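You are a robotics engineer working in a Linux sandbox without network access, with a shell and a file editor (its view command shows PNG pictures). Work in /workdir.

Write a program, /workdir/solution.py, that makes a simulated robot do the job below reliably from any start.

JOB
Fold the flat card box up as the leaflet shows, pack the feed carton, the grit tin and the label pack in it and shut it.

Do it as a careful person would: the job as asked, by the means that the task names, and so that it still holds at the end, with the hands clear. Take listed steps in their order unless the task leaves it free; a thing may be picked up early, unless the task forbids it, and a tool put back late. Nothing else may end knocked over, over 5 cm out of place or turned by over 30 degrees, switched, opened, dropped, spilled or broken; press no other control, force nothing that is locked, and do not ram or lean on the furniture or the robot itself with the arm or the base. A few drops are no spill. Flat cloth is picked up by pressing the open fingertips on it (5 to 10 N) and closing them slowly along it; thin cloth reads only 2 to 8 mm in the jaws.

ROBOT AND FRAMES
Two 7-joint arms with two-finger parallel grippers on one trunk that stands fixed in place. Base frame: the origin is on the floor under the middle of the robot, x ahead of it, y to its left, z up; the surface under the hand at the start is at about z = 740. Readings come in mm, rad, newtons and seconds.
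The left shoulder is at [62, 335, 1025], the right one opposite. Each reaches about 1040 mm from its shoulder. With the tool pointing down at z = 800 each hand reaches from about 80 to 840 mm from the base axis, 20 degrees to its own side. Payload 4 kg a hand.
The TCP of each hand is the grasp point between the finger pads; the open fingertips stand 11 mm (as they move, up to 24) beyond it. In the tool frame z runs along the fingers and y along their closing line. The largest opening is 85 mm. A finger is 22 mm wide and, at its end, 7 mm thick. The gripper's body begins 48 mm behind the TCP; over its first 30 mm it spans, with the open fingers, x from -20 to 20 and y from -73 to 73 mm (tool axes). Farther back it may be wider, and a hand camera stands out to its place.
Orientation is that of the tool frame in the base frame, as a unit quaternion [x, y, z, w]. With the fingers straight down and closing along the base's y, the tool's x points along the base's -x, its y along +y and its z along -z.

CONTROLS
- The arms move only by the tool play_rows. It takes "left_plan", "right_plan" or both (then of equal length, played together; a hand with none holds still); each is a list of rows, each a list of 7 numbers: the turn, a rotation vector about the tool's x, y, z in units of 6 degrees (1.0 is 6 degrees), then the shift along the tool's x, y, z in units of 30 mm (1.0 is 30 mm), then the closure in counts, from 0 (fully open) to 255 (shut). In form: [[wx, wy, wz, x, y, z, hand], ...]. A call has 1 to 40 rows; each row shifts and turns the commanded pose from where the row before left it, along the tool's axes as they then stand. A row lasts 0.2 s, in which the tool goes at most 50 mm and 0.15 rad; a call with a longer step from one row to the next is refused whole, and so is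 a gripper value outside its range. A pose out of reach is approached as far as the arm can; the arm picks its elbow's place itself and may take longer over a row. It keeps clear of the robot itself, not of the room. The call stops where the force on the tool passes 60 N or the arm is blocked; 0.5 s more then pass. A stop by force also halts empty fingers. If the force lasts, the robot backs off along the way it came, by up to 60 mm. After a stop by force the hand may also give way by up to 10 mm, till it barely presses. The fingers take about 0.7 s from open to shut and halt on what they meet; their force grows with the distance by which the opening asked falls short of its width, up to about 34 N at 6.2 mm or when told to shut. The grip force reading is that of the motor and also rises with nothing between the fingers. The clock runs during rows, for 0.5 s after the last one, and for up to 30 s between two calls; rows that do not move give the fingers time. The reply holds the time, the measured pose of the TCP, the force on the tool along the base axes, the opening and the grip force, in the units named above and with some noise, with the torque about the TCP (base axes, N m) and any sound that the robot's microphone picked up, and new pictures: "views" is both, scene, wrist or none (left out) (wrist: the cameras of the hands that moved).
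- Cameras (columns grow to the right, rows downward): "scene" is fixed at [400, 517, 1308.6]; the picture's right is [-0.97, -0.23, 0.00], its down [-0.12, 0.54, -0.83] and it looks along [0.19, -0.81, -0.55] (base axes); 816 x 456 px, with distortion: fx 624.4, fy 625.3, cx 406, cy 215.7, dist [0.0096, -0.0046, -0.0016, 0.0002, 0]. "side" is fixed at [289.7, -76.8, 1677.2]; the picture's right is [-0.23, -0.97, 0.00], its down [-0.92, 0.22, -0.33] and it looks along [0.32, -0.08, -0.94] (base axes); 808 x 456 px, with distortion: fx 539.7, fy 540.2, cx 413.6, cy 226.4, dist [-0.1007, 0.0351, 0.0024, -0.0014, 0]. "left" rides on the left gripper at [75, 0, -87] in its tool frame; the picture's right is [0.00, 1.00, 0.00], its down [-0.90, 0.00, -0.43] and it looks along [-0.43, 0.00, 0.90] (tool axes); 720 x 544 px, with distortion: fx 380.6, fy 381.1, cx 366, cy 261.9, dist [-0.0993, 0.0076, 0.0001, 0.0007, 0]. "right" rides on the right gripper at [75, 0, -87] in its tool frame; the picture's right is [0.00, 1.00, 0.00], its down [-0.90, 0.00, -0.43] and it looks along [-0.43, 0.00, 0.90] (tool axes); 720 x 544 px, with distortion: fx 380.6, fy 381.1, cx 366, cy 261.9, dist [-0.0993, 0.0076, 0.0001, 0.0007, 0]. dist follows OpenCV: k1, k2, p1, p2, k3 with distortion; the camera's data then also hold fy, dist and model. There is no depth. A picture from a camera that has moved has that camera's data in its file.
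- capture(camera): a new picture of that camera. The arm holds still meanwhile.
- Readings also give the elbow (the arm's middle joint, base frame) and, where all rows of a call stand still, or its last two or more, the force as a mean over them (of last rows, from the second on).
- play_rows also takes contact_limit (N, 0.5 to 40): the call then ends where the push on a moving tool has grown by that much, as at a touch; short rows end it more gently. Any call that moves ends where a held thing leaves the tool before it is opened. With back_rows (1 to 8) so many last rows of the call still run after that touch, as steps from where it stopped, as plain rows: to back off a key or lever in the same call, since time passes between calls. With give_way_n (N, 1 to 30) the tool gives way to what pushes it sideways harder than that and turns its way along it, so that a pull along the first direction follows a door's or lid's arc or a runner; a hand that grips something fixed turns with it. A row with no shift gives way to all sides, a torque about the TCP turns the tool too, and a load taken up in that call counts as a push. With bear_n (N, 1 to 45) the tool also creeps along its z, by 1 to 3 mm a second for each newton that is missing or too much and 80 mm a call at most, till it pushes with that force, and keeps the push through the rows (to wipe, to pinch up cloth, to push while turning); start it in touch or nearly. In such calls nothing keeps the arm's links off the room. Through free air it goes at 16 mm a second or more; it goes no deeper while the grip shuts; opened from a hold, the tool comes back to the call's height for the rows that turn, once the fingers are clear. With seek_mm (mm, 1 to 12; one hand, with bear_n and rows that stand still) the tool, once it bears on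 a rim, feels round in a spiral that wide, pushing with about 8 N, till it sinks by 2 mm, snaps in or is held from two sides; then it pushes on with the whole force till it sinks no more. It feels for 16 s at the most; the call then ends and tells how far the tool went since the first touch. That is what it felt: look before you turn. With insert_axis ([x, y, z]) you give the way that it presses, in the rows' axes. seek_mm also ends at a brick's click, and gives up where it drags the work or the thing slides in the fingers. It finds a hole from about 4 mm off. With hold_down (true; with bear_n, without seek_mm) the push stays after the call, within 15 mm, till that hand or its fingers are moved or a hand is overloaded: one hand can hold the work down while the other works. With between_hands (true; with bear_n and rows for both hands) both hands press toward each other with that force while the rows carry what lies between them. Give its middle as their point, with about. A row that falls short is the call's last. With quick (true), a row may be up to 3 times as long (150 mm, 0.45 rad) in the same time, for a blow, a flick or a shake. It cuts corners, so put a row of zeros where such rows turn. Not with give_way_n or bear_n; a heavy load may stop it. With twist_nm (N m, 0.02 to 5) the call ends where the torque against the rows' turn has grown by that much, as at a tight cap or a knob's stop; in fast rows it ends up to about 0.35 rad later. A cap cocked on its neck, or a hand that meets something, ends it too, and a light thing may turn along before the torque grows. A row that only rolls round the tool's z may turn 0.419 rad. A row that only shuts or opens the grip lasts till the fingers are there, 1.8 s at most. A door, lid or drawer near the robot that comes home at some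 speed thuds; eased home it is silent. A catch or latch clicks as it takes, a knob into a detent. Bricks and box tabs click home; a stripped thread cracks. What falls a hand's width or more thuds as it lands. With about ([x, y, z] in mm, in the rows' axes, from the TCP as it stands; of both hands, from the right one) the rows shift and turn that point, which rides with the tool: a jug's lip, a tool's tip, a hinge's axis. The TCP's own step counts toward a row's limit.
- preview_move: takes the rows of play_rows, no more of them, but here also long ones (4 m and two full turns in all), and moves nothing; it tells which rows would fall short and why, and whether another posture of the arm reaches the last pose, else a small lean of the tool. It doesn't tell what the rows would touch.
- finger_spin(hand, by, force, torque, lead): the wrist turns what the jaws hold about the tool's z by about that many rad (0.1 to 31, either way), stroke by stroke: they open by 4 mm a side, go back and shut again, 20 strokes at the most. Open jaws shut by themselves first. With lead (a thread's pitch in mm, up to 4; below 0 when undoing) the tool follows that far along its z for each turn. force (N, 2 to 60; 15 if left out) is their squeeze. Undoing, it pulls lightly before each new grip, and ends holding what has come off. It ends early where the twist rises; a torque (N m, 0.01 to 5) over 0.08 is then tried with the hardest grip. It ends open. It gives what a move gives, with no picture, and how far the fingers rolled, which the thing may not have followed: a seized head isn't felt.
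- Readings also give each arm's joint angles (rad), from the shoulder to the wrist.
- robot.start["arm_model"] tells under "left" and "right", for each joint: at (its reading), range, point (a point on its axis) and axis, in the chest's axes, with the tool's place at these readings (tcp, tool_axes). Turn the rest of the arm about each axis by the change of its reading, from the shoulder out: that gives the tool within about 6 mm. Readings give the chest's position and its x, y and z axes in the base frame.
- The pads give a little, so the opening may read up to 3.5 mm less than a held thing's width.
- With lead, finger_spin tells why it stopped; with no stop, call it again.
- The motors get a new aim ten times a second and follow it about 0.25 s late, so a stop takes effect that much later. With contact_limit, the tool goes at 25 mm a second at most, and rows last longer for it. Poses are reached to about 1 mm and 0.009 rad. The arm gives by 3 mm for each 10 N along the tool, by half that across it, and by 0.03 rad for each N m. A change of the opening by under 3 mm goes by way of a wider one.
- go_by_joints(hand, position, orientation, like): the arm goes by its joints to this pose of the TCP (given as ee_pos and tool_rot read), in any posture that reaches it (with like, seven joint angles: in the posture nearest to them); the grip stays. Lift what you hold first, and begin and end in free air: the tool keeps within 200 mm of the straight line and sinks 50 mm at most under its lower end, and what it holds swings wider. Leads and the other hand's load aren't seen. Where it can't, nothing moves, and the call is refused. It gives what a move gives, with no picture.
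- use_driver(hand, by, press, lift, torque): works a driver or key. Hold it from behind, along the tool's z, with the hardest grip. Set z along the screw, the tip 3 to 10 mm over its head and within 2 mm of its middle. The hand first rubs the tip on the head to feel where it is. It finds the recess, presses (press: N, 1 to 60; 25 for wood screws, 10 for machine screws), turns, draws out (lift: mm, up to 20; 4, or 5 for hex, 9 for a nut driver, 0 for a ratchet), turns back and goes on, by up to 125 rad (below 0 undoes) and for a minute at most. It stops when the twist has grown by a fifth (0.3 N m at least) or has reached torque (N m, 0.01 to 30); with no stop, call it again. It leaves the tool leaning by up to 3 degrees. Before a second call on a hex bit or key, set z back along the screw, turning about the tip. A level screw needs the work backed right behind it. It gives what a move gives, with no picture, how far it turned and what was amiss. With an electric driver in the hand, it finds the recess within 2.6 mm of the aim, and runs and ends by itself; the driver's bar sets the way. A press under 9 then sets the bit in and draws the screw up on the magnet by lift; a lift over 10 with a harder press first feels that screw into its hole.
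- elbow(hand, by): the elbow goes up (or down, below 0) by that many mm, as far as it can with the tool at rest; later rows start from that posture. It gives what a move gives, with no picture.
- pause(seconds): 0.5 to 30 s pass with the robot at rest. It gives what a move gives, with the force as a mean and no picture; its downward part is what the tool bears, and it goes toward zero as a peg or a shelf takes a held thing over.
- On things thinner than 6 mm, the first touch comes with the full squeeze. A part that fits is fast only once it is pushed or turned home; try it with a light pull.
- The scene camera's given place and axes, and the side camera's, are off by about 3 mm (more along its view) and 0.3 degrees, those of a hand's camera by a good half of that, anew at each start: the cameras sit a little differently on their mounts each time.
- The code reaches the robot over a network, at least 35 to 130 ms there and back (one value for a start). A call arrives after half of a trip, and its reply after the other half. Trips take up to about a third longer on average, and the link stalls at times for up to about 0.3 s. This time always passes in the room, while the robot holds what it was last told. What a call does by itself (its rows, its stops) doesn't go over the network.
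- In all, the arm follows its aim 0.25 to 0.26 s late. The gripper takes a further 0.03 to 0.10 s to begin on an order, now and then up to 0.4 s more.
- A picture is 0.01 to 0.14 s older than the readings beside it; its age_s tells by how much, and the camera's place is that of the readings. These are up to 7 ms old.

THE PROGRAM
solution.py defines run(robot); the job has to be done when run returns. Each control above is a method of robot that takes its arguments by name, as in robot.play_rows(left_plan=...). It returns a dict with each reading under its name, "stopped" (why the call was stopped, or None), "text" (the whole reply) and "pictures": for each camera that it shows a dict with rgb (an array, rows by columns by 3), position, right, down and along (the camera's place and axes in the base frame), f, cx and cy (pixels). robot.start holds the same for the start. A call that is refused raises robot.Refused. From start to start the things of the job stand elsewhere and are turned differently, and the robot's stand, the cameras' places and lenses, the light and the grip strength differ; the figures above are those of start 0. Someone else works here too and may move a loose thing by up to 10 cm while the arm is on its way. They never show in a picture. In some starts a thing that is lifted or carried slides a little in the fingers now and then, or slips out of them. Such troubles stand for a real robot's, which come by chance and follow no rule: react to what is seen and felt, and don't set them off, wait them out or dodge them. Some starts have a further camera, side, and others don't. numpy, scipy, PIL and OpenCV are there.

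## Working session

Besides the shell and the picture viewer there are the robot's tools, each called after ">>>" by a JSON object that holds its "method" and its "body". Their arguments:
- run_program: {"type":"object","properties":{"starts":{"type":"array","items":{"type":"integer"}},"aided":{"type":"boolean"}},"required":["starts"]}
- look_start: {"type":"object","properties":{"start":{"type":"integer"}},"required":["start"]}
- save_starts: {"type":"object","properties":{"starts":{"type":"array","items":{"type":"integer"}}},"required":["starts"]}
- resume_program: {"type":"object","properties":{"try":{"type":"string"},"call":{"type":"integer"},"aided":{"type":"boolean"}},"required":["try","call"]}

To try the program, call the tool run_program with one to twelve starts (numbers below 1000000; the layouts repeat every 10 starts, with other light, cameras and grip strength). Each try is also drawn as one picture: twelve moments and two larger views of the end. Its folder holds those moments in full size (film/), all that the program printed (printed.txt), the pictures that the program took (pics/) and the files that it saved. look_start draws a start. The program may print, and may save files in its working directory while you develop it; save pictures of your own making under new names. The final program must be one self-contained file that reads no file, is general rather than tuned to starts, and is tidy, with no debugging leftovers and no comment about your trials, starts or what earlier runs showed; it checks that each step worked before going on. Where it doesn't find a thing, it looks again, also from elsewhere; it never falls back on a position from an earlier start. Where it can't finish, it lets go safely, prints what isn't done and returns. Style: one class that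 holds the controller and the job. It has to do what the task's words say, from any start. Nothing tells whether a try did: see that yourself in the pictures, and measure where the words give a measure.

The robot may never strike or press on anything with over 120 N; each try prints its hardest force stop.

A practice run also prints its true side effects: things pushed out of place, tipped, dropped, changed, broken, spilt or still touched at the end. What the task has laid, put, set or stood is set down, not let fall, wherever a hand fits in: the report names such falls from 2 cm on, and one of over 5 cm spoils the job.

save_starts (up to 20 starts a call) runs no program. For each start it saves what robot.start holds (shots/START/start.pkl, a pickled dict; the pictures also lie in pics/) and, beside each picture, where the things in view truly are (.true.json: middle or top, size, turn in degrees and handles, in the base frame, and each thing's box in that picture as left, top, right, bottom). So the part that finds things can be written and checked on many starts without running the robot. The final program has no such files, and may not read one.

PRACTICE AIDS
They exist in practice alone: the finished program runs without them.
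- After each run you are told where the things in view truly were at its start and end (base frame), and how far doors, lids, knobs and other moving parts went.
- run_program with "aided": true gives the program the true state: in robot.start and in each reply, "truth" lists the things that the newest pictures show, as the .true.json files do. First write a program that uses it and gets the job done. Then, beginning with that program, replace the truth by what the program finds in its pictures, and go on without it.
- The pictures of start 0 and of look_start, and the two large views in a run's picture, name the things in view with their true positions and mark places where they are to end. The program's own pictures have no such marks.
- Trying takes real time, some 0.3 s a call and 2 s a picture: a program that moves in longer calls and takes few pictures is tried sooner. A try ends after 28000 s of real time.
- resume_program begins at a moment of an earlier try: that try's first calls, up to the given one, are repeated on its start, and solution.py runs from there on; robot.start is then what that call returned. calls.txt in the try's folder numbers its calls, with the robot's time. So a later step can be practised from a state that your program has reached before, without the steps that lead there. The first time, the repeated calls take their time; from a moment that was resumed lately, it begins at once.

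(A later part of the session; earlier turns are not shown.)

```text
truly, at the end (base frame, mm): flat card box middle [533.0, -73.0, 741.0], turned -6.0 degrees; feed carton middle [505.0, -97.0, 752.0], turned -6.0 degrees; flat card box inside top [533.0, -71.0, 743.0], turned -6.0 degrees; grit tin middle [573.0, -97.0, 752.0], turned -102.0 degrees; label pack middle [538.0, -43.0, 752.0], turned -7.0 degrees; flat card box wall top middle [526.0, -141.0, 791.0], turned to 79.4 degrees (shut 90.0, open 0.0); flat card box left front ear middle [474.0, -135.0, 766.0], turned to 89.6 degrees (shut 90.0, open 0.0); flat card box front wall middle [525.0, -144.0, 766.0], turned to 89.5 degrees (shut 90.0, open 0.0); flat card box inner wall middle [526.0, -137.0, 768.0], turned to 99.7 degrees (shut 90.0, open 0.0); flat card box lid flap middle [527.0, -133.0, 770.0], turned to 86.9 degrees (shut 90.0, open 0.0); flat card box right front ear middle [578.0, -146.0, 766.0], turned to 89.6 degrees (shut 90.0, open 0.0); flat card box left lid wing middle [458.0, -61.0, 772.0], turned to 94.1 degrees (shut 90.0, open 0.0); flat card box lid middle [534.0, -66.0, 790.0], turned to 92.8 degrees (shut 90.0, open 0.0); flat card box left side middle [452.0, -64.0, 766.0], turned to 89.3 degrees (shut 90.0, open 0.0); flat card box left back ear middle [487.0, 1.0, 766.0], turned to 89.6 degrees (shut 90.0, open 0.0); flat card box back wall middle [541.0, -1.0, 766.0], turned to 87.5 degrees (shut 90.0, open 0.0)
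truly, parts that move: flat card box inner wall turns from 90 (shut) to 0 (open) degrees: 0 at the start, 0 to 143.1 on the way, 99.7 at the end; flat card box wall top turns from 90 (shut) to 0 (open) degrees: -0 at the start, -0 to 81 on the way, 79.4 at the end; flat card box front wall turns from 90 (shut) to 0 (open) degrees: -0 at the start, -0.1 to 90.6 on the way, 89.5 at the end; flat card box right front ear turns from 90 (shut) to 0 (open) degrees: -0 at the start, -11.5 to 151.4 on the way, 89.6 at the end; flat card box left lid wing turns from 90 (shut) to 0 (open) degrees: 0 at the start, 0 to 164.9 on the way, 94.1 at the end; flat card box left back ear turns from 90 (shut) to 0 (open) degrees: 0 at the start, -18.9 to 172 on the way, 89.6 at the end; flat card box left front ear turns from 90 (shut) to 0 (open) degrees: -0 at the start, -18.9 to 149.8 on the way, 89.6 at the end; flat card box lid turns from 90 (shut) to 0 (open) degrees: -0 at the start, -2 to 92.8 on the way, 92.8 at the end
The box is folded, packed and shut.
calls 317 t 722.5 cpu 50 wall 1399

start 106: the program ran to its end; ended at 758 s after 322 calls; force stops 0; side effects: none; picture: runs/065_start106/film.png
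truly, at the start (base frame, mm): flat card box middle [601.0, 90.0, 741.0], turned 172.0 degrees; feed carton middle [792.0, 202.0, 749.0], turned -114.0 degrees; flat card box inside top [601.0, 88.0, 743.0], turned 172.0 degrees; grit tin middle [811.0, -68.0, 749.0], turned -93.0 degrees; label pack middle [732.0, -230.0, 749.0], turned -55.0 degrees; flat card box inner wall middle [623.0, 240.0, 741.0], turned to 0.0 degrees (shut 90.0, open 0.0); flat card box right front ear middle [511.0, 202.0, 741.0], turned to -0.0 degrees (shut 90.0, open 0.0); flat card box wall top middle [619.0, 213.0, 741.0], turned to -0.0 degrees (shut 90.0, open 0.0); flat card box lid flap middle [561.0, -181.0, 741.0], turned to 0.0 degrees (shut 90.0, open 0.0); red tray middle [590.0, 465.0, 760.0], turned -90.0 degrees; flat card box front wall middle [615.0, 185.0, 741.0], turned to -0.0 degrees (shut 90.0, open 0.0); flat card box right lid wing middle [479.0, -85.0, 741.0], turned to 0.0 degrees (shut 90.0, open 0.0); flat card box lid middle [574.0, -95.0, 741.0], turned to 0.0 degrees (shut 90.0, open 0.0); flat card box left lid wing middle [668.0, -112.0, 741.0], turned to 0.0 degrees (shut 90.0, open 0.0); flat card box right side middle [496.0, 105.0, 741.0], turned to -0.0 degrees (shut 90.0, open 0.0); flat card box back wall middle [587.0, -5.0, 741.0], turned to -0.0 degrees (shut 90.0, open 0.0)
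truly, at the end (base frame, mm): flat card box middle [529.0, 63.0, 741.0], turned -168.0 degrees; feed carton middle [498.0, 82.0, 752.0], turned -168.0 degrees; flat card box inside top [529.0, 61.0, 743.0], turned -168.0 degrees; grit tin middle [566.0, 91.0, 752.0], turned -95.0 degrees; label pack middle [534.0, 33.0, 752.0], turned 12.0 degrees; flat card box wall top middle [514.0, 129.0, 791.0], turned to 87.5 degrees (shut 90.0, open 0.0); flat card box right front ear middle [463.0, 118.0, 766.0], turned to 89.6 degrees (shut 90.0, open 0.0); flat card box front wall middle [513.0, 133.0, 766.0], turned to 89.4 degrees (shut 90.0, open 0.0); flat card box lid flap middle [516.0, 121.0, 769.0], turned to 86.9 degrees (shut 90.0, open 0.0); flat card box inner wall middle [515.0, 126.0, 767.0], turned to 91.7 degrees (shut 90.0, open 0.0); flat card box left front ear middle [566.0, 141.0, 766.0], turned to 89.6 degrees (shut 90.0, open 0.0); flat card box right lid wing middle [455.0, 42.0, 771.0], turned to 93.2 degrees (shut 90.0, open 0.0); flat card box lid middle [530.0, 56.0, 790.0], turned to 92.8 degrees (shut 90.0, open 0.0); flat card box right side middle [449.0, 45.0, 766.0], turned to 89.3 degrees (shut 90.0, open 0.0); flat card box right back ear middle [490.0, -16.0, 766.0], turned to 89.4 degrees (shut 90.0, open 0.0); flat card box back wall middle [544.0, -8.0, 766.0], turned to 87.7 degrees (shut 90.0, open 0.0)
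truly, parts that move: flat card box inner wall turns from 90 (shut) to 0 (open) degrees: 0 at the start, 0 to 146.4 on the way, 91.7 at the end; flat card box right front ear turns from 90 (shut) to 0 (open) degrees: -0 at the start, -19.7 to 149.8 on the way, 89.6 at the end; flat card box wall top turns from 90 (shut) to 0 (open) degrees: -0 at the start, -3.9 to 89.5 on the way, 87.5 at the end; flat card box lid flap turns from 90 (shut) to 0 (open) degrees: 0 at the start, -4.3 to 119.7 on the way, 86.9 at the end; flat card box front wall turns from 90 (shut) to 0 (open) degrees: -0 at the start, -0.2 to 91.3 on the way, 89.4 at the end; flat card box right lid wing turns from 90 (shut) to 0 (open) degrees: 0 at the start, 0 to 162.7 on the way, 93.2 at the end; flat card box lid turns from 90 (shut) to 0 (open) degrees: 0 at the start, -1.3 to 92.8 on the way, 92.8 at the end; flat card box left lid wing turns from 90 (shut) to 0 (open) degrees: 0 at the start, 0 to 159.6 on the way, 91.2 at the end
The box is folded, packed and shut.
calls 322 t 758.2 cpu 51 wall 1473

start 107: the program ran to its end; ended at 751 s after 330 calls; force stops 0; side effects: none; picture: runs/065_start107/film.png
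truly, at the start (base frame, mm): flat card box middle [576.0, -68.0, 741.0], turned 175.0 degrees; feed carton middle [691.0, 177.0, 749.0], turned 178.0 degrees; flat card box inside top [575.0, -70.0, 743.0], turned 175.0 degrees; grit tin middle [774.0, -88.0, 749.0], turned -1.0 degrees; label pack middle [791.0, 111.0, 749.0], turned 71.0 degrees; flat card box right back ear middle [461.0, -153.0, 741.0], turned to 0.0 degrees (shut 90.0, open 0.0); flat card box back wall middle [567.0, -164.0, 741.0], turned to -0.0 degrees (shut 90.0, open 0.0); flat card box right lid wing middle [463.0, -249.0, 741.0], turned to 0.0 degrees (shut 90.0, open 0.0); flat card box lid middle [558.0, -254.0, 741.0], turned to 0.0 degrees (shut 90.0, open 0.0); flat card box right side middle [470.0, -58.0, 741.0], turned to -0.0 degrees (shut 90.0, open 0.0); flat card box lid flap middle [550.0, -340.0, 741.0], turned to 0.0 degrees (shut 90.0, open 0.0); flat card box left lid wing middle [653.0, -266.0, 741.0], turned to 0.0 degrees (shut 90.0, open 0.0); flat card box left back ear middle [672.0, -173.0, 741.0], turned to 0.0 degrees (shut 90.0, open 0.0); flat card box left side middle [681.0, -78.0, 741.0], turned to -0.0 degrees (shut 90.0, open 0.0); flat card box right front ear middle [479.0, 39.0, 741.0], turned to -0.0 degrees (shut 90.0, open 0.0); flat card box front wall middle [584.0, 28.0, 741.0], turned to -0.0 degrees (shut 90.0, open 0.0)
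truly, at the end (base frame, mm): flat card box middle [552.0, -22.0, 741.0], turned -175.0 degrees; feed carton middle [522.0, 3.0, 752.0], turned -175.0 degrees; flat card box inside top [552.0, -23.0, 743.0], turned -175.0 degrees; grit tin middle [592.0, 0.0, 752.0], turned -7.0 degrees; label pack middle [555.0, -51.0, 752.0], turned 5.0 degrees; flat card box wall top middle [545.0, 47.0, 791.0], turned to 79.2 degrees (shut 90.0, open 0.0); flat card box right front ear middle [493.0, 42.0, 766.0], turned to 89.6 degrees (shut 90.0, open 0.0); flat card box front wall middle [545.0, 50.0, 766.0], turned to 89.5 degrees (shut 90.0, open 0.0); flat card box inner wall middle [545.0, 43.0, 768.0], turned to 99.8 degrees (shut 90.0, open 0.0); flat card box lid flap middle [546.0, 38.0, 769.0], turned to 86.7 degrees (shut 90.0, open 0.0); flat card box left front ear middle [597.0, 51.0, 766.0], turned to 89.6 degrees (shut 90.0, open 0.0); flat card box right lid wing middle [477.0, -33.0, 771.0], turned to 94.1 degrees (shut 90.0, open 0.0); flat card box right side middle [470.0, -29.0, 766.0], turned to 89.4 degrees (shut 90.0, open 0.0); flat card box lid middle [552.0, -29.0, 790.0], turned to 93.0 degrees (shut 90.0, open 0.0); flat card box right back ear middle [504.0, -95.0, 766.0], turned to 89.4 degrees (shut 90.0, open 0.0); flat card box back wall middle [558.0, -94.0, 766.0], turned to 87.5 degrees (shut 90.0, open 0.0)
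truly, parts that move: flat card box right back ear turns from 90 (shut) to 0 (open) degrees: 0 at the start, -20.8 to 172 on the way, 89.4 at the end; flat card box back wall turns from 90 (shut) to 0 (open) degrees: -0 at the start, -1 to 90.7 on the way, 87.5 at the end; flat card box right lid wing turns from 90 (shut) to 0 (open) degrees: 0 at the start, 0 to 164.3 on the way, 94.1 at the end; flat card box lid turns from 90 (shut) to 0 (open) degrees: 0 at the start, -1.3 to 93 on the way, 93 at the end; flat card box right side turns from 90 (shut) to 0 (open) degrees: -0 at the start, -0 to 143.5 on the way, 89.4 at the end; flat card box lid flap turns from 90 (shut) to 0 (open) degrees: 0 at the start, -5.5 to 119.9 on the way, 86.7 at the end; flat card box left lid wing turns from 90 (shut) to 0 (open) degrees: 0 at the start, 0 to 163.5 on the way, 93.5 at the end; flat card box left back ear turns from 90 (shut) to 0 (open) degrees: 0 at the start, -7.9 to 171.7 on the way, 89.4 at the end
The box is folded, packed and shut.
calls 330 t 751.3 cpu 49 wall 1430

start 108: the program ran to its end; ended at 726 s after 321 calls; force stops 0; side effects: none; picture: runs/065_start108/film.png
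truly, at the start (base frame, mm): flat card box middle [543.0, -9.0, 741.0], turned 179.0 degrees; feed carton middle [729.0, 120.0, 749.0], turned 158.0 degrees; flat card box inside top [543.0, -11.0, 743.0], turned 179.0 degrees; grit tin middle [748.0, 40.0, 749.0], turned 23.0 degrees; label pack middle [741.0, -60.0, 749.0], turned 75.0 degrees; flat card box inner wall middle [545.0, 142.0, 741.0], turned to 0.0 degrees (shut 90.0, open 0.0); flat card box wall top middle [545.0, 115.0, 741.0], turned to -0.0 degrees (shut 90.0, open 0.0); red tray middle [540.0, 465.0, 760.0], turned -90.0 degrees; flat card box front wall middle [544.0, 87.0, 741.0], turned to -0.0 degrees (shut 90.0, open 0.0); flat card box lid middle [540.0, -197.0, 741.0], turned to 0.0 degrees (shut 90.0, open 0.0); flat card box right lid wing middle [444.0, -198.0, 741.0], turned to 0.0 degrees (shut 90.0, open 0.0); flat card box lid flap middle [539.0, -283.0, 741.0], turned to 0.0 degrees (shut 90.0, open 0.0); flat card box left front ear middle [650.0, 87.0, 741.0], turned to -0.0 degrees (shut 90.0, open 0.0); flat card box back wall middle [541.0, -106.0, 741.0], turned to -0.0 degrees (shut 90.0, open 0.0); flat card box right front ear middle [438.0, 90.0, 741.0], turned to -0.0 degrees (shut 90.0, open 0.0); flat card box right back ear middle [435.0, -103.0, 741.0], turned to 0.0 degrees (shut 90.0, open 0.0)
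truly, at the end (base frame, mm): flat card box middle [551.0, -8.0, 741.0], turned 178.0 degrees; feed carton middle [525.0, 20.0, 752.0], turned 178.0 degrees; flat card box inside top [551.0, -9.0, 743.0], turned 178.0 degrees; grit tin middle [593.0, 13.0, 752.0], turned 25.0 degrees; label pack middle [552.0, -35.0, 752.0], turned -2.0 degrees; flat card box wall top middle [553.0, 61.0, 791.0], turned to 78.3 degrees (shut 90.0, open 0.0); flat card box right front ear middle [501.0, 62.0, 766.0], turned to 89.6 degrees (shut 90.0, open 0.0); flat card box lid flap middle [553.0, 53.0, 773.0], turned to 88.0 degrees (shut 90.0, open 0.0); flat card box front wall middle [553.0, 64.0, 766.0], turned to 89.5 degrees (shut 90.0, open 0.0); flat card box inner wall middle [553.0, 57.0, 768.0], turned to 100.7 degrees (shut 90.0, open 0.0); flat card box left front ear middle [606.0, 59.0, 766.0], turned to 89.6 degrees (shut 90.0, open 0.0); flat card box right lid wing middle [475.0, -9.0, 773.0], turned to 91.9 degrees (shut 90.0, open 0.0); flat card box lid middle [551.0, -15.0, 792.0], turned to 91.5 degrees (shut 90.0, open 0.0); flat card box right side middle [469.0, -5.0, 766.0], turned to 89.2 degrees (shut 90.0, open 0.0); flat card box right back ear middle [495.0, -74.0, 766.0], turned to 89.4 degrees (shut 90.0, open 0.0); flat card box back wall middle [549.0, -80.0, 766.0], turned to 87.3 degrees (shut 90.0, open 0.0)
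truly, parts that move: flat card box inner wall turns from 90 (shut) to 0 (open) degrees: 0 at the start, 0 to 146.6 on the way, 100.7 at the end; flat card box wall top turns from 90 (shut) to 0 (open) degrees: -0 at the start, -0.1 to 80.4 on the way, 78.3 at the end; flat card box front wall turns from 90 (shut) to 0 (open) degrees: -0 at the start, -0.2 to 91.6 on the way, 89.5 at the end; flat card box lid turns from 90 (shut) to 0 (open) degrees: 0 at the start, -1.4 to 91.5 on the way, 91.5 at the end; flat card box right lid wing turns from 90 (shut) to 0 (open) degrees: 0 at the start, 0 to 160.1 on the way, 91.9 at the end; flat card box lid flap turns from 90 (shut) to 0 (open) degrees: 0 at the start, -4.6 to 120 on the way, 88 at the end; flat card box left front ear turns from 90 (shut) to 0 (open) degrees: -0 at the start, -9.5 to 151.6 on the way, 89.6 at the end; flat card box back wall turns from 90 (shut) to 0 (open) degrees: -0 at the start, -0.7 to 90.6 on the way, 87.3 at the end
The box is folded, packed and shut.
calls 321 t 725.7 cpu 52 wall 1486

start 109: the program ran to its end; ended at 757 s after 329 calls; force stops 0; side effects: none; picture: runs/065_start109/film.png
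truly, at the start (base frame, mm): flat card box middle [470.0, 14.0, 741.0], turned -179.0 degrees; feed carton middle [697.0, 65.0, 749.0], turned 150.0 degrees; flat card box inside top [470.0, 12.0, 743.0], turned -179.0 degrees; grit tin middle [661.0, -39.0, 749.0], turned -87.0 degrees; label pack middle [702.0, -180.0, 749.0], turned -69.0 degrees; flat card box inner wall middle [466.0, 165.0, 741.0], turned to 0.0 degrees (shut 90.0, open 0.0); flat card box wall top middle [467.0, 138.0, 741.0], turned to -0.0 degrees (shut 90.0, open 0.0); red tray middle [490.0, 365.0, 760.0], turned -90.0 degrees; flat card box front wall middle [467.0, 110.0, 741.0], turned to -0.0 degrees (shut 90.0, open 0.0); flat card box lid flap middle [476.0, -260.0, 741.0], turned to 0.0 degrees (shut 90.0, open 0.0); flat card box left front ear middle [573.0, 114.0, 741.0], turned to -0.0 degrees (shut 90.0, open 0.0); flat card box lid middle [474.0, -173.0, 741.0], turned to 0.0 degrees (shut 90.0, open 0.0); flat card box right front ear middle [361.0, 109.0, 741.0], turned to -0.0 degrees (shut 90.0, open 0.0); flat card box left lid wing middle [570.0, -174.0, 741.0], turned to 0.0 degrees (shut 90.0, open 0.0); flat card box right lid wing middle [379.0, -179.0, 741.0], turned to 0.0 degrees (shut 90.0, open 0.0); flat card box back wall middle [472.0, -83.0, 741.0], turned to -0.0 degrees (shut 90.0, open 0.0)
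truly, at the end (base frame, mm): flat card box middle [531.0, -36.0, 741.0], turned 179.0 degrees; feed carton middle [503.0, -7.0, 752.0], turned 180.0 degrees; flat card box inside top [531.0, -38.0, 743.0], turned 179.0 degrees; grit tin middle [576.0, -16.0, 752.0], turned -86.0 degrees; label pack middle [531.0, -65.0, 752.0], turned -2.0 degrees; flat card box wall top middle [532.0, 33.0, 791.0], turned to 78.6 degrees (shut 90.0, open 0.0); flat card box right front ear middle [479.0, 33.0, 766.0], turned to 89.6 degrees (shut 90.0, open 0.0); flat card box front wall middle [532.0, 36.0, 766.0], turned to 89.5 degrees (shut 90.0, open 0.0); flat card box lid flap middle [532.0, 24.0, 771.0], turned to 87.2 degrees (shut 90.0, open 0.0); flat card box inner wall middle [532.0, 29.0, 768.0], turned to 100.4 degrees (shut 90.0, open 0.0); flat card box left front ear middle [584.0, 32.0, 766.0], turned to 89.6 degrees (shut 90.0, open 0.0); flat card box right lid wing middle [455.0, -39.0, 772.0], turned to 94.0 degrees (shut 90.0, open 0.0); flat card box lid middle [531.0, -43.0, 791.0], turned to 92.4 degrees (shut 90.0, open 0.0); flat card box right side middle [449.0, -35.0, 766.0], turned to 89.3 degrees (shut 90.0, open 0.0); flat card box right back ear middle [476.0, -104.0, 766.0], turned to 89.4 degrees (shut 90.0, open 0.0); flat card box back wall middle [530.0, -109.0, 766.0], turned to 87.4 degrees (shut 90.0, open 0.0)
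truly, parts that move: flat card box inner wall turns from 90 (shut) to 0 (open) degrees: 0 at the start, 0 to 147.1 on the way, 100.4 at the end; flat card box wall top turns from 90 (shut) to 0 (open) degrees: -0 at the start, -0 to 80.5 on the way, 78.6 at the end; flat card box front wall turns from 90 (shut) to 0 (open) degrees: -0 at the start, -0.2 to 91.4 on the way, 89.5 at the end; flat card box lid flap turns from 90 (shut) to 0 (open) degrees: 0 at the start, -3.6 to 119.3 on the way, 87.2 at the end; flat card box left front ear turns from 90 (shut) to 0 (open) degrees: -0 at the start, -9.1 to 149.7 on the way, 89.6 at the end; flat card box lid turns from 90 (shut) to 0 (open) degrees: 0 at the start, -1.1 to 92.4 on the way, 92.4 at the end; flat card box right front ear turns from 90 (shut) to 0 (open) degrees: -0 at the start, -18.8 to 149.1 on the way, 89.6 at the end; flat card box left lid wing turns from 90 (shut) to 0 (open) degrees: 0 at the start, 0 to 164.1 on the way, 93.9 at the end
The box is folded, packed and shut.
calls 329 t 756.6 cpu 55 wall 1430
```

```bash
cd /workdir && python3 dev/audit.py 065 2>&1 | tail -60
```

```text
065_start100 (41, 'press_tabs') FarSide place 510 -280 384; LockFronWall place 550 -182 384; BackWall place 450 -182 348; PackLabePack SETBACK stopped in row 7 (right hand
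065_start101 (49, 'press_tabs') FarWing place 540 -56 0; PackLabePack look T0.84; RaisLid look T0.84
065_start102 (39, 'bear') FarSide place 550 -42 198; PackLabePack look T0.84; RaisLid look T0.84
065_start103 (44, 'bear') FarSide place 530 -154 192; BackWall place 520 -84 180; PackLabePack look T0.82; RaisLid look T0.81
065_start104 (51, 'press_tabs') FarSide place 530 -84 0; PackFeedCart SETBACK the fingers came down on som
065_start105 (39, 'bear') InneWall place 530 -70 354
065_start106 (48, 'press_tabs') FarSide place 530 56 192
065_start107 (41, 'bear') FarSide place 550 -28 186; FarWing look T0.84
065_start108 (38, 'bear') FarWing look T0.84; PackLabePack look T0.83; RaisLid look T0.83
065_start109 (41, 'bear') InneWall place 530 -42 162; FarWing place 530 -42 180
```

View /workdir/runs/065_start100/film.png

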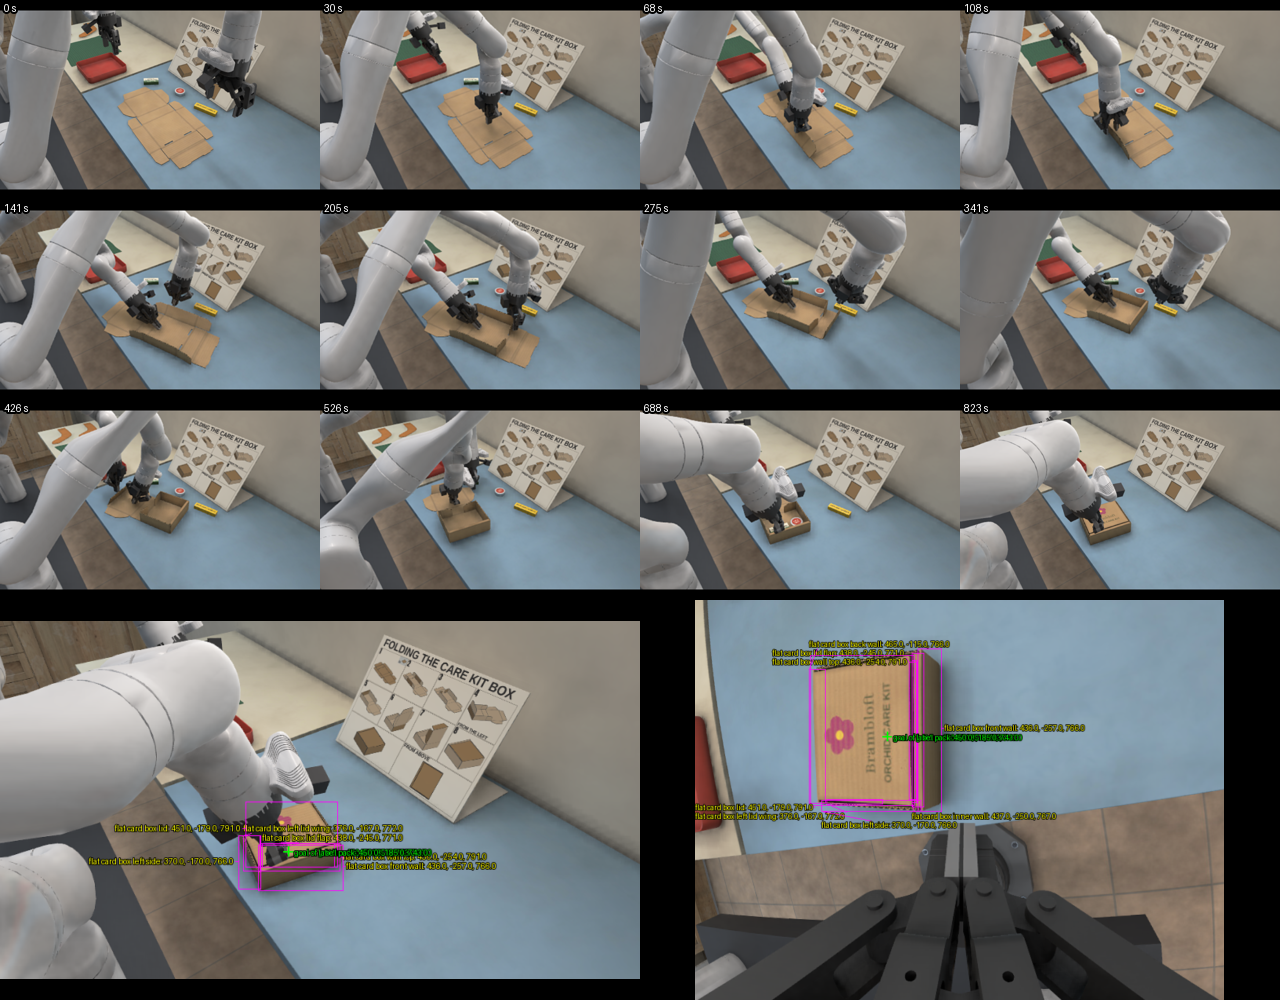

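```bash
cd /workdir && sed -n 240,262p runs/065_start104/calls.txt | cut -c1-200; echo; sed -n 300,318p runs/065_start100/calls.txt | cut -c1-200; ls runs/065_start104; grep -n -i -B8 -A14 setback runs/065_start104/log.txt | cut -c1-200 | head -60
```

```text
240 559.0 s pause
241 563.9 s play_rows
242 566.5 s play_rows
243 566.6 s capture
244 570.9 s play_rows
245 575.0 s play_rows
246 575.1 s capture
247 580.8 s play_rows
248 580.9 s capture
249 582.7 s play_rows
250 584.5 s play_rows
251 586.4 s play_rows
252 587.9 s play_rows
253 589.7 s play_rows
254 594.7 s play_rows
255 594.8 s capture
256 597.8 s play_rows
257 597.9 s capture
258 600.1 s play_rows
259 600.2 s capture
260 603.1 s play_rows
261 605.2 s play_rows
262 605.3 s capture

300 666.2 s play_rows
301 666.2 s capture
302 668.2 s play_rows
303 669.9 s play_rows
304 671.1 s play_rows
305 672.9 s play_rows
306 675.4 s play_rows
307 676.1 s play_rows
308 679.4 s play_rows
309 681.1 s play_rows
310 682.5 s play_rows
311 684.3 s play_rows
312 688.0 s play_rows
313 688.1 s capture
314 691.4 s play_rows
315 691.5 s capture
316 693.6 s play_rows
317 693.7 s capture
318 697.5 s play_rows
calls.txt
film
film.png
log.txt
pics
printed.txt
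relief.png
solution.py
state_0000.txt
state_0016.txt
state_0035.txt
state_0066.txt
state_0074.txt
state_0082.txt
state_0097.txt
state_0146.txt
state_0160.txt
state_0168.txt
state_0190.txt
state_0208.txt
state_0229.txt
state_0243.txt
state_0284.txt
state_0302.txt
state_0317.txt
state_0334.txt
281-245   travel r tip[ -67.2 -169.9  195.6] d[0.8 0.2 0.6] F[1.3 0.3 0.1] g0.1
282-246 look l () True q0.97 [530.3 -81.4   0.3]  fw=90 wt=85 iw=95 fl=61 ns=90 nfe=90 nbe=93 nw=96 fs=90 ffe=90 fbe=93 fw=89
283-246 grasp Grasp(hand='left', spin=0, pitch=0, roll=0)
284-247   travel l tip[216.1 253.5  81.3] d[-0.3 -0.4 -0.2] F[0.3 0.7 0.3] g48.9
285-248 locate feed carton True q1.00 [745.9 171.6   0.   88.5   0.    0. ] None [217.1 251.7   0. ]
286-249   pick_up l tip[217.8 250.4  31.2] d[ 0.8 -1.3  1.7] F[0.7 0.2 0.5] g48.9
287-250    ! stopped in row 1 (left hand): the force on the tool changed by as much as was asked; the commanded pose now lies on the row's line, as far along as the tool got
288-250   pick_up l tip[218.  251.6  12.2] d[ 1.  -0.2 10.7] F[-0.2  0.2  0.8] g48.9
289:250 RETREAT <run_path>.Setback: the fingers came down on something
290-251   retreat r tip[ -78.2 -177.3  222.4] d[ 0.5  0.  -0.3] F[ 0.2 -0.5  0. ] g0.1
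291-252   travel r tip[ -68.7 -169.   194.5] d[-0.8  1.  -0.5] F[-0.7  0.1  0.1] g0.1
292-253   retreat l tip[216.2 250.7  41.1] d[-1.1 -0.7 -1.5] F[-0.  -0.5 -0.2] g58.8
293-254   travel l tip[-69.6 250.6 191.9] d[-1.7  0.6 -3.1] F[-0.7  0.7  0.8] g0.3
294-255 look r () True q0.93 [530.4 -80.9   0.3]  fw=90 wt=85 iw=95 fl=62 ns=90 nfe=90 nbe=93 nw=96 fs=90 ffe=90 fbe=93 fw=90
295-256   travel r tip[-36.1  -0.6 159.5] d[-1.  -0.6 -0.5] F[-0.  -0.4 -0.6] g0.1
296-258   travel r tip[ 85.3  -0.7 160.6] d[ 0.4 -0.7  0.6] F[ 0.   0.5 -0.5] g0.1
297-260   travel r tip[ -67.1 -167.6  193.4] d[ 0.8  2.6 -1.6] F[ 0.7 -0.7  0.3] g0.1
298-261   travel l tip[-46.  282.4 269.9] d[-1.2  1.2 -1.1] F[-0.5 -0.3 -0.5] g0.3
299-263   travel l tip[-67.3 248.4 194.4] d[ 0.7 -1.5 -0.6] F[ 0.3 -0.  -0.7] g0.3
300-264   travel r tip[ -47.5 -117.6  271.1] d[-0.5  1.2  0. ] F[-0.1 -0.6 -0.9] g0.1
301-265 locate feed carton True q0.30 [805.9 188.2  -0.8  81.4   1.    0. ] None [277.1 267.6  -0.8]
302-265 locate grit tin True q1.00 [782.1 -35.    0.   -0.1   0.    0. ] None [252.   44.5   0. ]
303-265 locate label pack True q1.00 [ 676.8 -312.5    0.    12.6    0.     0. ] None [ 145.1 -232.4    0. ]
```

```bash
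cd /workdir && cat src/a_head.py src/b_arms.py
```

```text
"""Folds a flat card mailer box, packs three things in it and shuts it, with two arms.

Box frame (mm): origin on the table under the middle of the box floor, X across the blank away
from the robot, Y along it toward the lid, Z up. Angles are in degrees. The "front" hand is the
one on the side of the front wall, the "back" hand the one on the side of the lid.
"""
import collections
import itertools
import re

import cv2
import numpy as np
from scipy.spatial.transform import Rotation

X, Y, Z = np.eye(3)
HANDS = ("left", "right")
OTHER = {"left": "right", "right": "left"}
SHOULDERS = {"left": np.array([62.0, 335.0, 1025.0]), "right": np.array([62.0, -335.0, 1025.0])}
POSTURE = [0.2, 0.5, -0.48, 1.9, 0.1, 0.7, 0.0]
TIP_TO_WRIST = 333.0
SHORTEST_ARM, LONGEST_ARM = 265.0, 720.0  # from shoulder to wrist
NEAREST_WRIST = 250.0
GIVE = np.array([0.85, 0.85, 0.35])  # mm per newton at the fingertips, along the tool's axes
MOST_STRAIN = 33.0  # an arm that gives by much more counts as blocked
CARD = 3.0
WALL_TOP = 52.0

# Length, width and height of the things to pack, and where in the box each is to lie.
ITEMS = {"feed carton": (75, 36, 18), "grit tin": (50, 50, 18), "label pack": (100, 26, 18)}
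SPOTS = {"feed carton": (-28, -28), "grit tin": (42, -21), "label pack": (0, 29)}
UPRIGHT, ON_EDGE, UPSIDE_DOWN = range(3)  # the ways a thing may stand
SLACK = 13  # how much wider than a thing the jaws come down round it
CARRY = 60  # how high a thing is carried
FINGER_ROOM = -28  # with a thing's edge nearer to the front wall than this Y, the jaws can't open

# Places from which a hand's camera looks over the table: ahead of the robot and to the hand's side.
OVERLOOKS = ((484, 200), (540, 330), (400, 130))

# By how much the hand cameras may be shifted (mm) and turned on their mounts.
MOUNT = {(hand, i): spread for hand in HANDS for i, spread in enumerate((1.5, 1.5, 3, 0.18, 0.18, 0.18))}

# The part of the room that is mapped from above: least x and y, size and cell.
MAP_CORNER = np.array([200.0, -760.0])
MAP_SIZE = np.array([840.0, 1320.0])
CELL = 2.0

# A hand's pose in the box frame: the middle between the fingertips, the way the fingers point,
# the side the camera is on, and the opening.
Pose = collections.namedtuple("Pose", "tip along camera gap", defaults=(-Z, X, 0.0))

# How a thing is taken: the hand, its turn from the thing's length, and its leans along and across that.
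Grasp = collections.namedtuple("Grasp", "hand spin pitch roll")


class Setback(Exception):
    """A step didn't go as planned."""


def sin(angle):
    return np.sin(np.radians(angle))


def cos(angle):
    return np.cos(np.radians(angle))


def point(x, y, z):
    return np.array([x, y, z], float)


def unit(vector):
    return np.asarray(vector, float) / np.linalg.norm(vector)


def turn(axis, angle):
    return cv2.Rodrigues(unit(axis) * np.radians(angle))[0]


def down(toward_y=0.0, toward_x=0.0):
    """The direction of a tool that points down and leans its tip toward Y and X."""
    return point(sin(toward_x), sin(toward_y) * cos(toward_x), -cos(toward_y) * cos(toward_x))


def ray(angle):
    """The direction in the Y-Z plane that rises by the angle from Y."""
    return point(0, cos(angle), sin(angle))


def tool_axes(along, camera):
    """The rotation of a tool that points along one direction and has its camera toward another."""
    along = unit(along)
    camera = unit(camera - along * (camera @ along))
    return np.column_stack([camera, np.cross(along, camera), along])


def shifted(pose, shift):
    return pose._replace(tip=pose.tip + shift)


def fingertip_reach(gap):
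    """How far the fingertips stand beyond the TCP at an opening."""
    return np.sqrt(57.5 ** 2 - (gap / 2 - 5.7) ** 2) - 33.6


def gripper_points(pose):
    """Points on the outside of fingers, gripper body, camera and wrist at a pose."""
    back = np.arange(0, 81, 5)
    thick = np.interp(back, [0, 45, 80], [11, 14, 20])
    wide = np.interp(back, [0, 45, 80], [pose.gap / 2 + 7, pose.gap / 2 + 28, max(62, pose.gap / 2 + 33)])
    local = [(i * x, j * y, -z) for x, y, z in zip(thick, wide, back) for i in (-1, 1) for j in (-1, 1)]
    local += [(x, y, -z) for x, z in ((65, 106), (100, 110), (100, 139), (-56, 110), (82, 166)) for y in (-22, 22)]
    local += [(0, y, -166) for y in (-48, 48)]
    return pose.tip + np.array(local) @ tool_axes(pose.along, pose.camera).T


def on_lid(wall, lid, distance, flap=None):
    """A point on the outside of the lid, so far from its crease, and the outward normal there.

    With an angle for the flap, the point lies on the flap.
    """
    crease, slope = point(0, 71.5, CARD / 2) + 49 * ray(wall), wall + lid
    if flap is not None:
        crease, slope = crease + 133 * ray(slope), slope + flap
    return crease + distance * ray(slope) + CARD / 2 * ray(slope - 90), ray(slope - 90)


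def blank_panels():
    """The panels of the blank: parent, a point of the crease, the way to the free edge, outline."""
    def across(*rows):
        return list(rows) + [(-x, y) for x, y in rows[::-1]]

    panels = {
        "floor": (None, None, None, across((81.5, -71.5), (81.5, 71.5))),
        "front wall": ("floor", -71.5 * Y, -Y, across((82.5, -71.5), (82.5, -120.5))),
        "wall top": ("front wall", -120.5 * Y, -Y, across((78, -120.5), (78, -127))),
        "inner wall": ("wall top", -127 * Y, -Y, across((78, -127), (76, -173.5))),
        "back wall": ("floor", 71.5 * Y, Y, across((81.5, 71.5), (81.5, 120.5))),
        "lid": ("back wall", 120.5 * Y, Y, across((77, 120.5), (77, 253.5))),
        "flap": ("lid", 253.5 * Y, Y, across((72, 253.5), (60, 294.5))),
    }
    for name, sign in (("near", -1), ("far", 1)):
        out, side = sign * X, name + " side"
        for part, parent, crease, way, outline in (
                ("side", "floor", 81.5 * out, out, [(81.5, -68.5), (130, -68.5), (130, 68.5), (81.5, 68.5)]),
                ("front ear", side, -68.5 * Y, -Y,
                 [(84.5, -68.5), (128, -68.5), (128, -107.5), (118, -127.5), (84.5, -127.5)]),
                ("back ear", side, 68.5 * Y, Y, [(84.5, 68.5), (128, 68.5), (128, 104), (118, 124), (84.5, 124)]),
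                ("tab", "inner wall", None, None, [(28, -173), (61, -173), (60, -176.5), (29, -176.5)]),
                ("wing", "lid", 77 * out, out,
                 [(77, 128), (85, 129), (95, 135), (102, 143), (110, 156), (118, 172), (118, 232), (77, 247)])):
            panels[f"{name} {part}"] = (parent, crease, way, [(sign * x, y) for x, y in outline])
    return panels


PANELS = blank_panels()

# The creases that the tabs of the inner wall hold fast, and their angles then.
DOUBLE_WALL = {"front wall": 90, "wall top": 85, "inner wall": 95, "near side": 90, "far side": 90,
               "near front ear": 90, "far front ear": 90}

# For each stage, the outermost poses that the box's place has to leave room and reach for.
STAGE_POSES = {
    "far side": [("either", Pose(point(147, 45, 1))), ("either", Pose(point(147, -45, 1)))],
    "front ears": [("front", Pose(point(116, -68, 16), down(0, -4), gap=66))],
    "front wall": [("front", Pose(point(0, -190, 1), camera=-Y)), ("front", Pose(point(0, -109, 47), down(52), gap=85)),
                   ("front", Pose(point(6, -67, 20), down(0, 55), gap=8))],
    "back ears": [("back", Pose(point(116, 68, 16), down(0, -4), gap=66))],
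    "flap": [("back", Pose(point(0, 311, 1), camera=Y)), ("front", Pose(point(0, 160, 6), down(22)))],
    "lid": [("back", Pose(point(0, 270, 62), down(-60))), ("back", Pose(point(0, 213, 27), down(-60))),
            ("back", Pose(point(0, 26, 196), down(12))), ("front", Pose(point(0, -66, 56), down(62)))],
    "wings": [("back", Pose(point(135, 210, 1), down(-10))), ("back", Pose(point(-135, 210, 1), down(-10))),
              ("front", Pose(point(0, 160, 6), down(22)))],
    "packing": [("front", Pose(point(30, 12, 60))), ("back", Pose(point(20, -15, 60)))],
}


class BoxPacker:
    """The controller of both arms, the eyes and the job."""

    def __init__(self, robot):
        self.robot, self.reading = robot, robot.start
        self.aim = {hand: self.measured(hand) for hand in HANDS}
        self.gap = dict.fromkeys(HANDS, 85.0)
        self.holder = self.held_spot = None
        self.clicks = 0
        self.mirror, self.front, self.back = 1, "right", "left"
        self.table_colour = {hand: [-0.17, -0.06, 170] for hand in HANDS}
        self.ground = self.relief = None
        self.locked, self.worked = set(), []
        self.found, self.strayed = set(), set()  # things still to pack, and those that may stand any way
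        self.retry = 0
        # All that is measured: the table's height, the creases' angles, each hand camera's error
        # on its mount, and the places of the things.
        self.state = {"table": 740.0, **dict.fromkeys([*PANELS, *MOUNT], 0.0),
                      **dict.fromkeys(itertools.product(["box", *ITEMS], ("x", "y", "z", "yaw", "tilt", "stance")), 0.0)}

    # ------------------------------------------------------------------ arms

    def measured(self, hand):
        """Position and rotation of the TCP in the base frame."""
        return (np.array(self.reading[hand + "_ee_pos"], float),
                Rotation.from_quat(self.reading[hand + "_tool_rot"]).as_matrix())

    def here(self, hand):
        """The measured pose of a hand in the box frame."""
        (origin, axes), (position, rotation) = self.frame(), self.measured(hand)
        tip = position + rotation[:, 2] * fingertip_reach(self.gap[hand])
        return Pose((tip - origin) @ axes, rotation[:, 2] @ axes, rotation[:, 0] @ axes, self.gap[hand])

    def pads(self, hand):
        """The corners of a hand's two finger pads in the base frame."""
        (position, rotation), half = self.measured(hand), self.reading[hand + "_finger_gap"] / 2
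        tip = fingertip_reach(2 * half)
        corners = np.array(list(itertools.product((-13, 13), (half - 1, half + 10), (tip - 45, tip + 2))))
        return [position + corners * (1, side, 1) @ rotation.T for side in (-1, 1)]

    def force(self, hand):
        """The force on a hand in the box frame."""
        return np.array(self.reading[hand + "_force"]) @ self.frame()[1]

    def to_base(self, pose, state=None):
        """A pose as the TCP's position and rotation in the base frame, and the opening."""
        origin, axes = self.frame("box", state)
        rotation = tool_axes(axes @ pose.along, axes @ pose.camera)
        return origin + axes @ pose.tip - rotation[:, 2] * fingertip_reach(pose.gap), rotation, pose.gap

    def note(self, reply):
        self.reading = reply
        self.clicks += sum(line.count("click") for line in reply["text"].splitlines() if "heard" in line)
        return reply

    def follow(self, hand, goals, step=35, carrying=False, **options):
        """Takes the TCP along straight lines through base-frame goals, in rows of at most step mm.

        A goal out of reach is passed over. Tells whether a touch, asked for by contact_limit, ended the move.
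        """
        (position, rotation), rows, track = self.aim[hand], [], []
        for index, (goal, facing, gap) in enumerate(goals):
            spin = Rotation.from_matrix(rotation.T @ facing).as_rotvec()
            count = int(max(np.linalg.norm(goal - position) / step, np.linalg.norm(spin) / 0.12)) + 1
            shift, closure = (goal - position) / count, np.clip((85.5 - gap) / 0.335, 0, 255)
            for _ in range(count):
                rows.append(np.r_[np.degrees(spin / count) / 6, shift @ rotation / 30, closure].tolist())
                position, rotation = position + shift, rotation @ cv2.Rodrigues(spin / count)[0]
                track.append((position, rotation, gap, index))
        for first in range(0, len(rows), 40):
            reply = self.note(self.robot.play_rows(**{hand + "_plan": rows[first:first + 40]}, **options))
            last = re.search(r"(?:stopped in|as the arm can:) row (\d+)", reply["text"])
            *self.aim[hand], self.gap[hand], index = track[:first + (int(last.group(1)) if last else 40)][-1]
            if reply["stopped"]:
                self.aim = {each: self.measured(each) for each in HANDS}
                if "contact_limit" in options and "as was asked" in reply["text"]:
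                    return True
                if carrying or "left the tool" not in reply["text"]:
                    raise Setback(reply["stopped"])
                # Pinched card has slid out of the jaws, as it may; the stop has eased the other hand too.
                if self.holder:
                    self.bear(*self.holder)
                return self.follow(hand, goals[index:], step, **options)
            if last:
                if any(float(short) > 3 for short in re.findall(r"short by ([\d.]+) mm", reply["text"])):
                    self.aim[hand] = self.measured(hand)
                return self.follow(hand, goals[index + 1:], step, carrying, **options)
        return False

    def move(self, hand, *poses, **options):
        return self.follow(hand, [self.to_base(pose) for pose in poses], **options)

    def set_gap(self, hand, gap):
        self.follow(hand, [(*self.aim[hand], gap)] * 3)

    def travel(self, hand, goal, height=110, **options):
        """Goes up, over and down to a pose in free air, and corrects the aim by the measured pose there."""
        over = [shifted(pose, max(0, height - pose.tip[2]) * Z) for pose in (self.here(hand), goal)]
        self.move(hand, *over, goal, goal, **options)
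        (aim, rotation), (position, facing) = self.aim[hand], self.measured(hand)
        share = 1 if np.linalg.norm(position - aim) > 4 else 0.25
        spin = Rotation.from_matrix(rotation.T @ facing).as_rotvec()
        self.aim[hand] = aim + share * (position - aim), rotation @ cv2.Rodrigues(share * spin)[0]

    def bear(self, hand, force):
        """Presses the fingertips straight down on what is just under them with that force."""
        axes = self.frame()[1]
        for _ in range(8):
            felt, (aim, rotation), position = self.force(hand), self.aim[hand], self.measured(hand)[0]
            shift = 3 * Z if felt[2] < 2 else rotation @ (GIVE * (axes @ (force * Z - felt) @ rotation))
            strain = aim - shift - position
            goal = position + strain * min(1, MOST_STRAIN / np.linalg.norm(strain))
            if np.linalg.norm(force * Z - felt) < 2 + 0.1 * force or np.linalg.norm(goal - aim) < 1:
                break
            self.follow(hand, [(goal, rotation, 0)], step=6)
        if self.force(hand)[2] < 0.6 * force:
            raise Setback("nothing to bear on")

    def hold(self, hand, spot, lean, force):
        """Holds the box down at a spot, with shut fingers that lean their tips toward Y."""
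        pose = Pose(spot + 7 * abs(sin(lean)) * Z, down(lean))
        self.travel(hand, shifted(pose, 15 * Z))
        self.move(hand, shifted(pose, -2 * Z), step=6)
        self.holder, self.held_spot = (hand, force), pose.tip
        self.bear(hand, force)
        if abs(self.here(hand).tip[2] - pose.tip[2]) > 6:
            raise Setback("the holding hand isn't on the card")

    def let_go(self):
        """Eases the holding hand without dragging the box, and lifts it off."""
        if self.holder:
            hand, self.holder = self.holder[0], None
            self.move(hand, self.here(hand), shifted(self.here(hand), 20 * Z), step=8)

    def lookout(self, hand):
        """The pose over its own end of the box where a hand waits, and from where it sees the box."""
        y, lean = (-170, 18) if hand == self.front else (250, -18)
        return Pose(point(-68, y, 195), down(lean, 19))

    def park(self, *hands):
        for hand in hands:
            if np.linalg.norm(self.here(hand).tip - self.lookout(hand).tip) > 25:
                self.travel(hand, self.lookout(hand), 170)

    def retreat(self):
        """Takes both hands off the box, from wherever they are."""
        if self.ground is None:
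            return
        self.holder = None
        for hand in sorted(HANDS, key=lambda each: -self.here(each).tip[2]):
            here = self.here(hand)
            if self.reading[hand + "_finger_gap"] > 1.5 and here.tip[2] < 150:
                here = here._replace(gap=min(85, self.reading[hand + "_finger_gap"] + 10))
            try:
                self.move(hand, here, here, here, shifted(here, -30 * here.along), step=12)
                self.park(hand)
            except (Setback, self.robot.Refused) as setback:
                print(f"The {hand} hand was stopped on its way out: {setback}")
```

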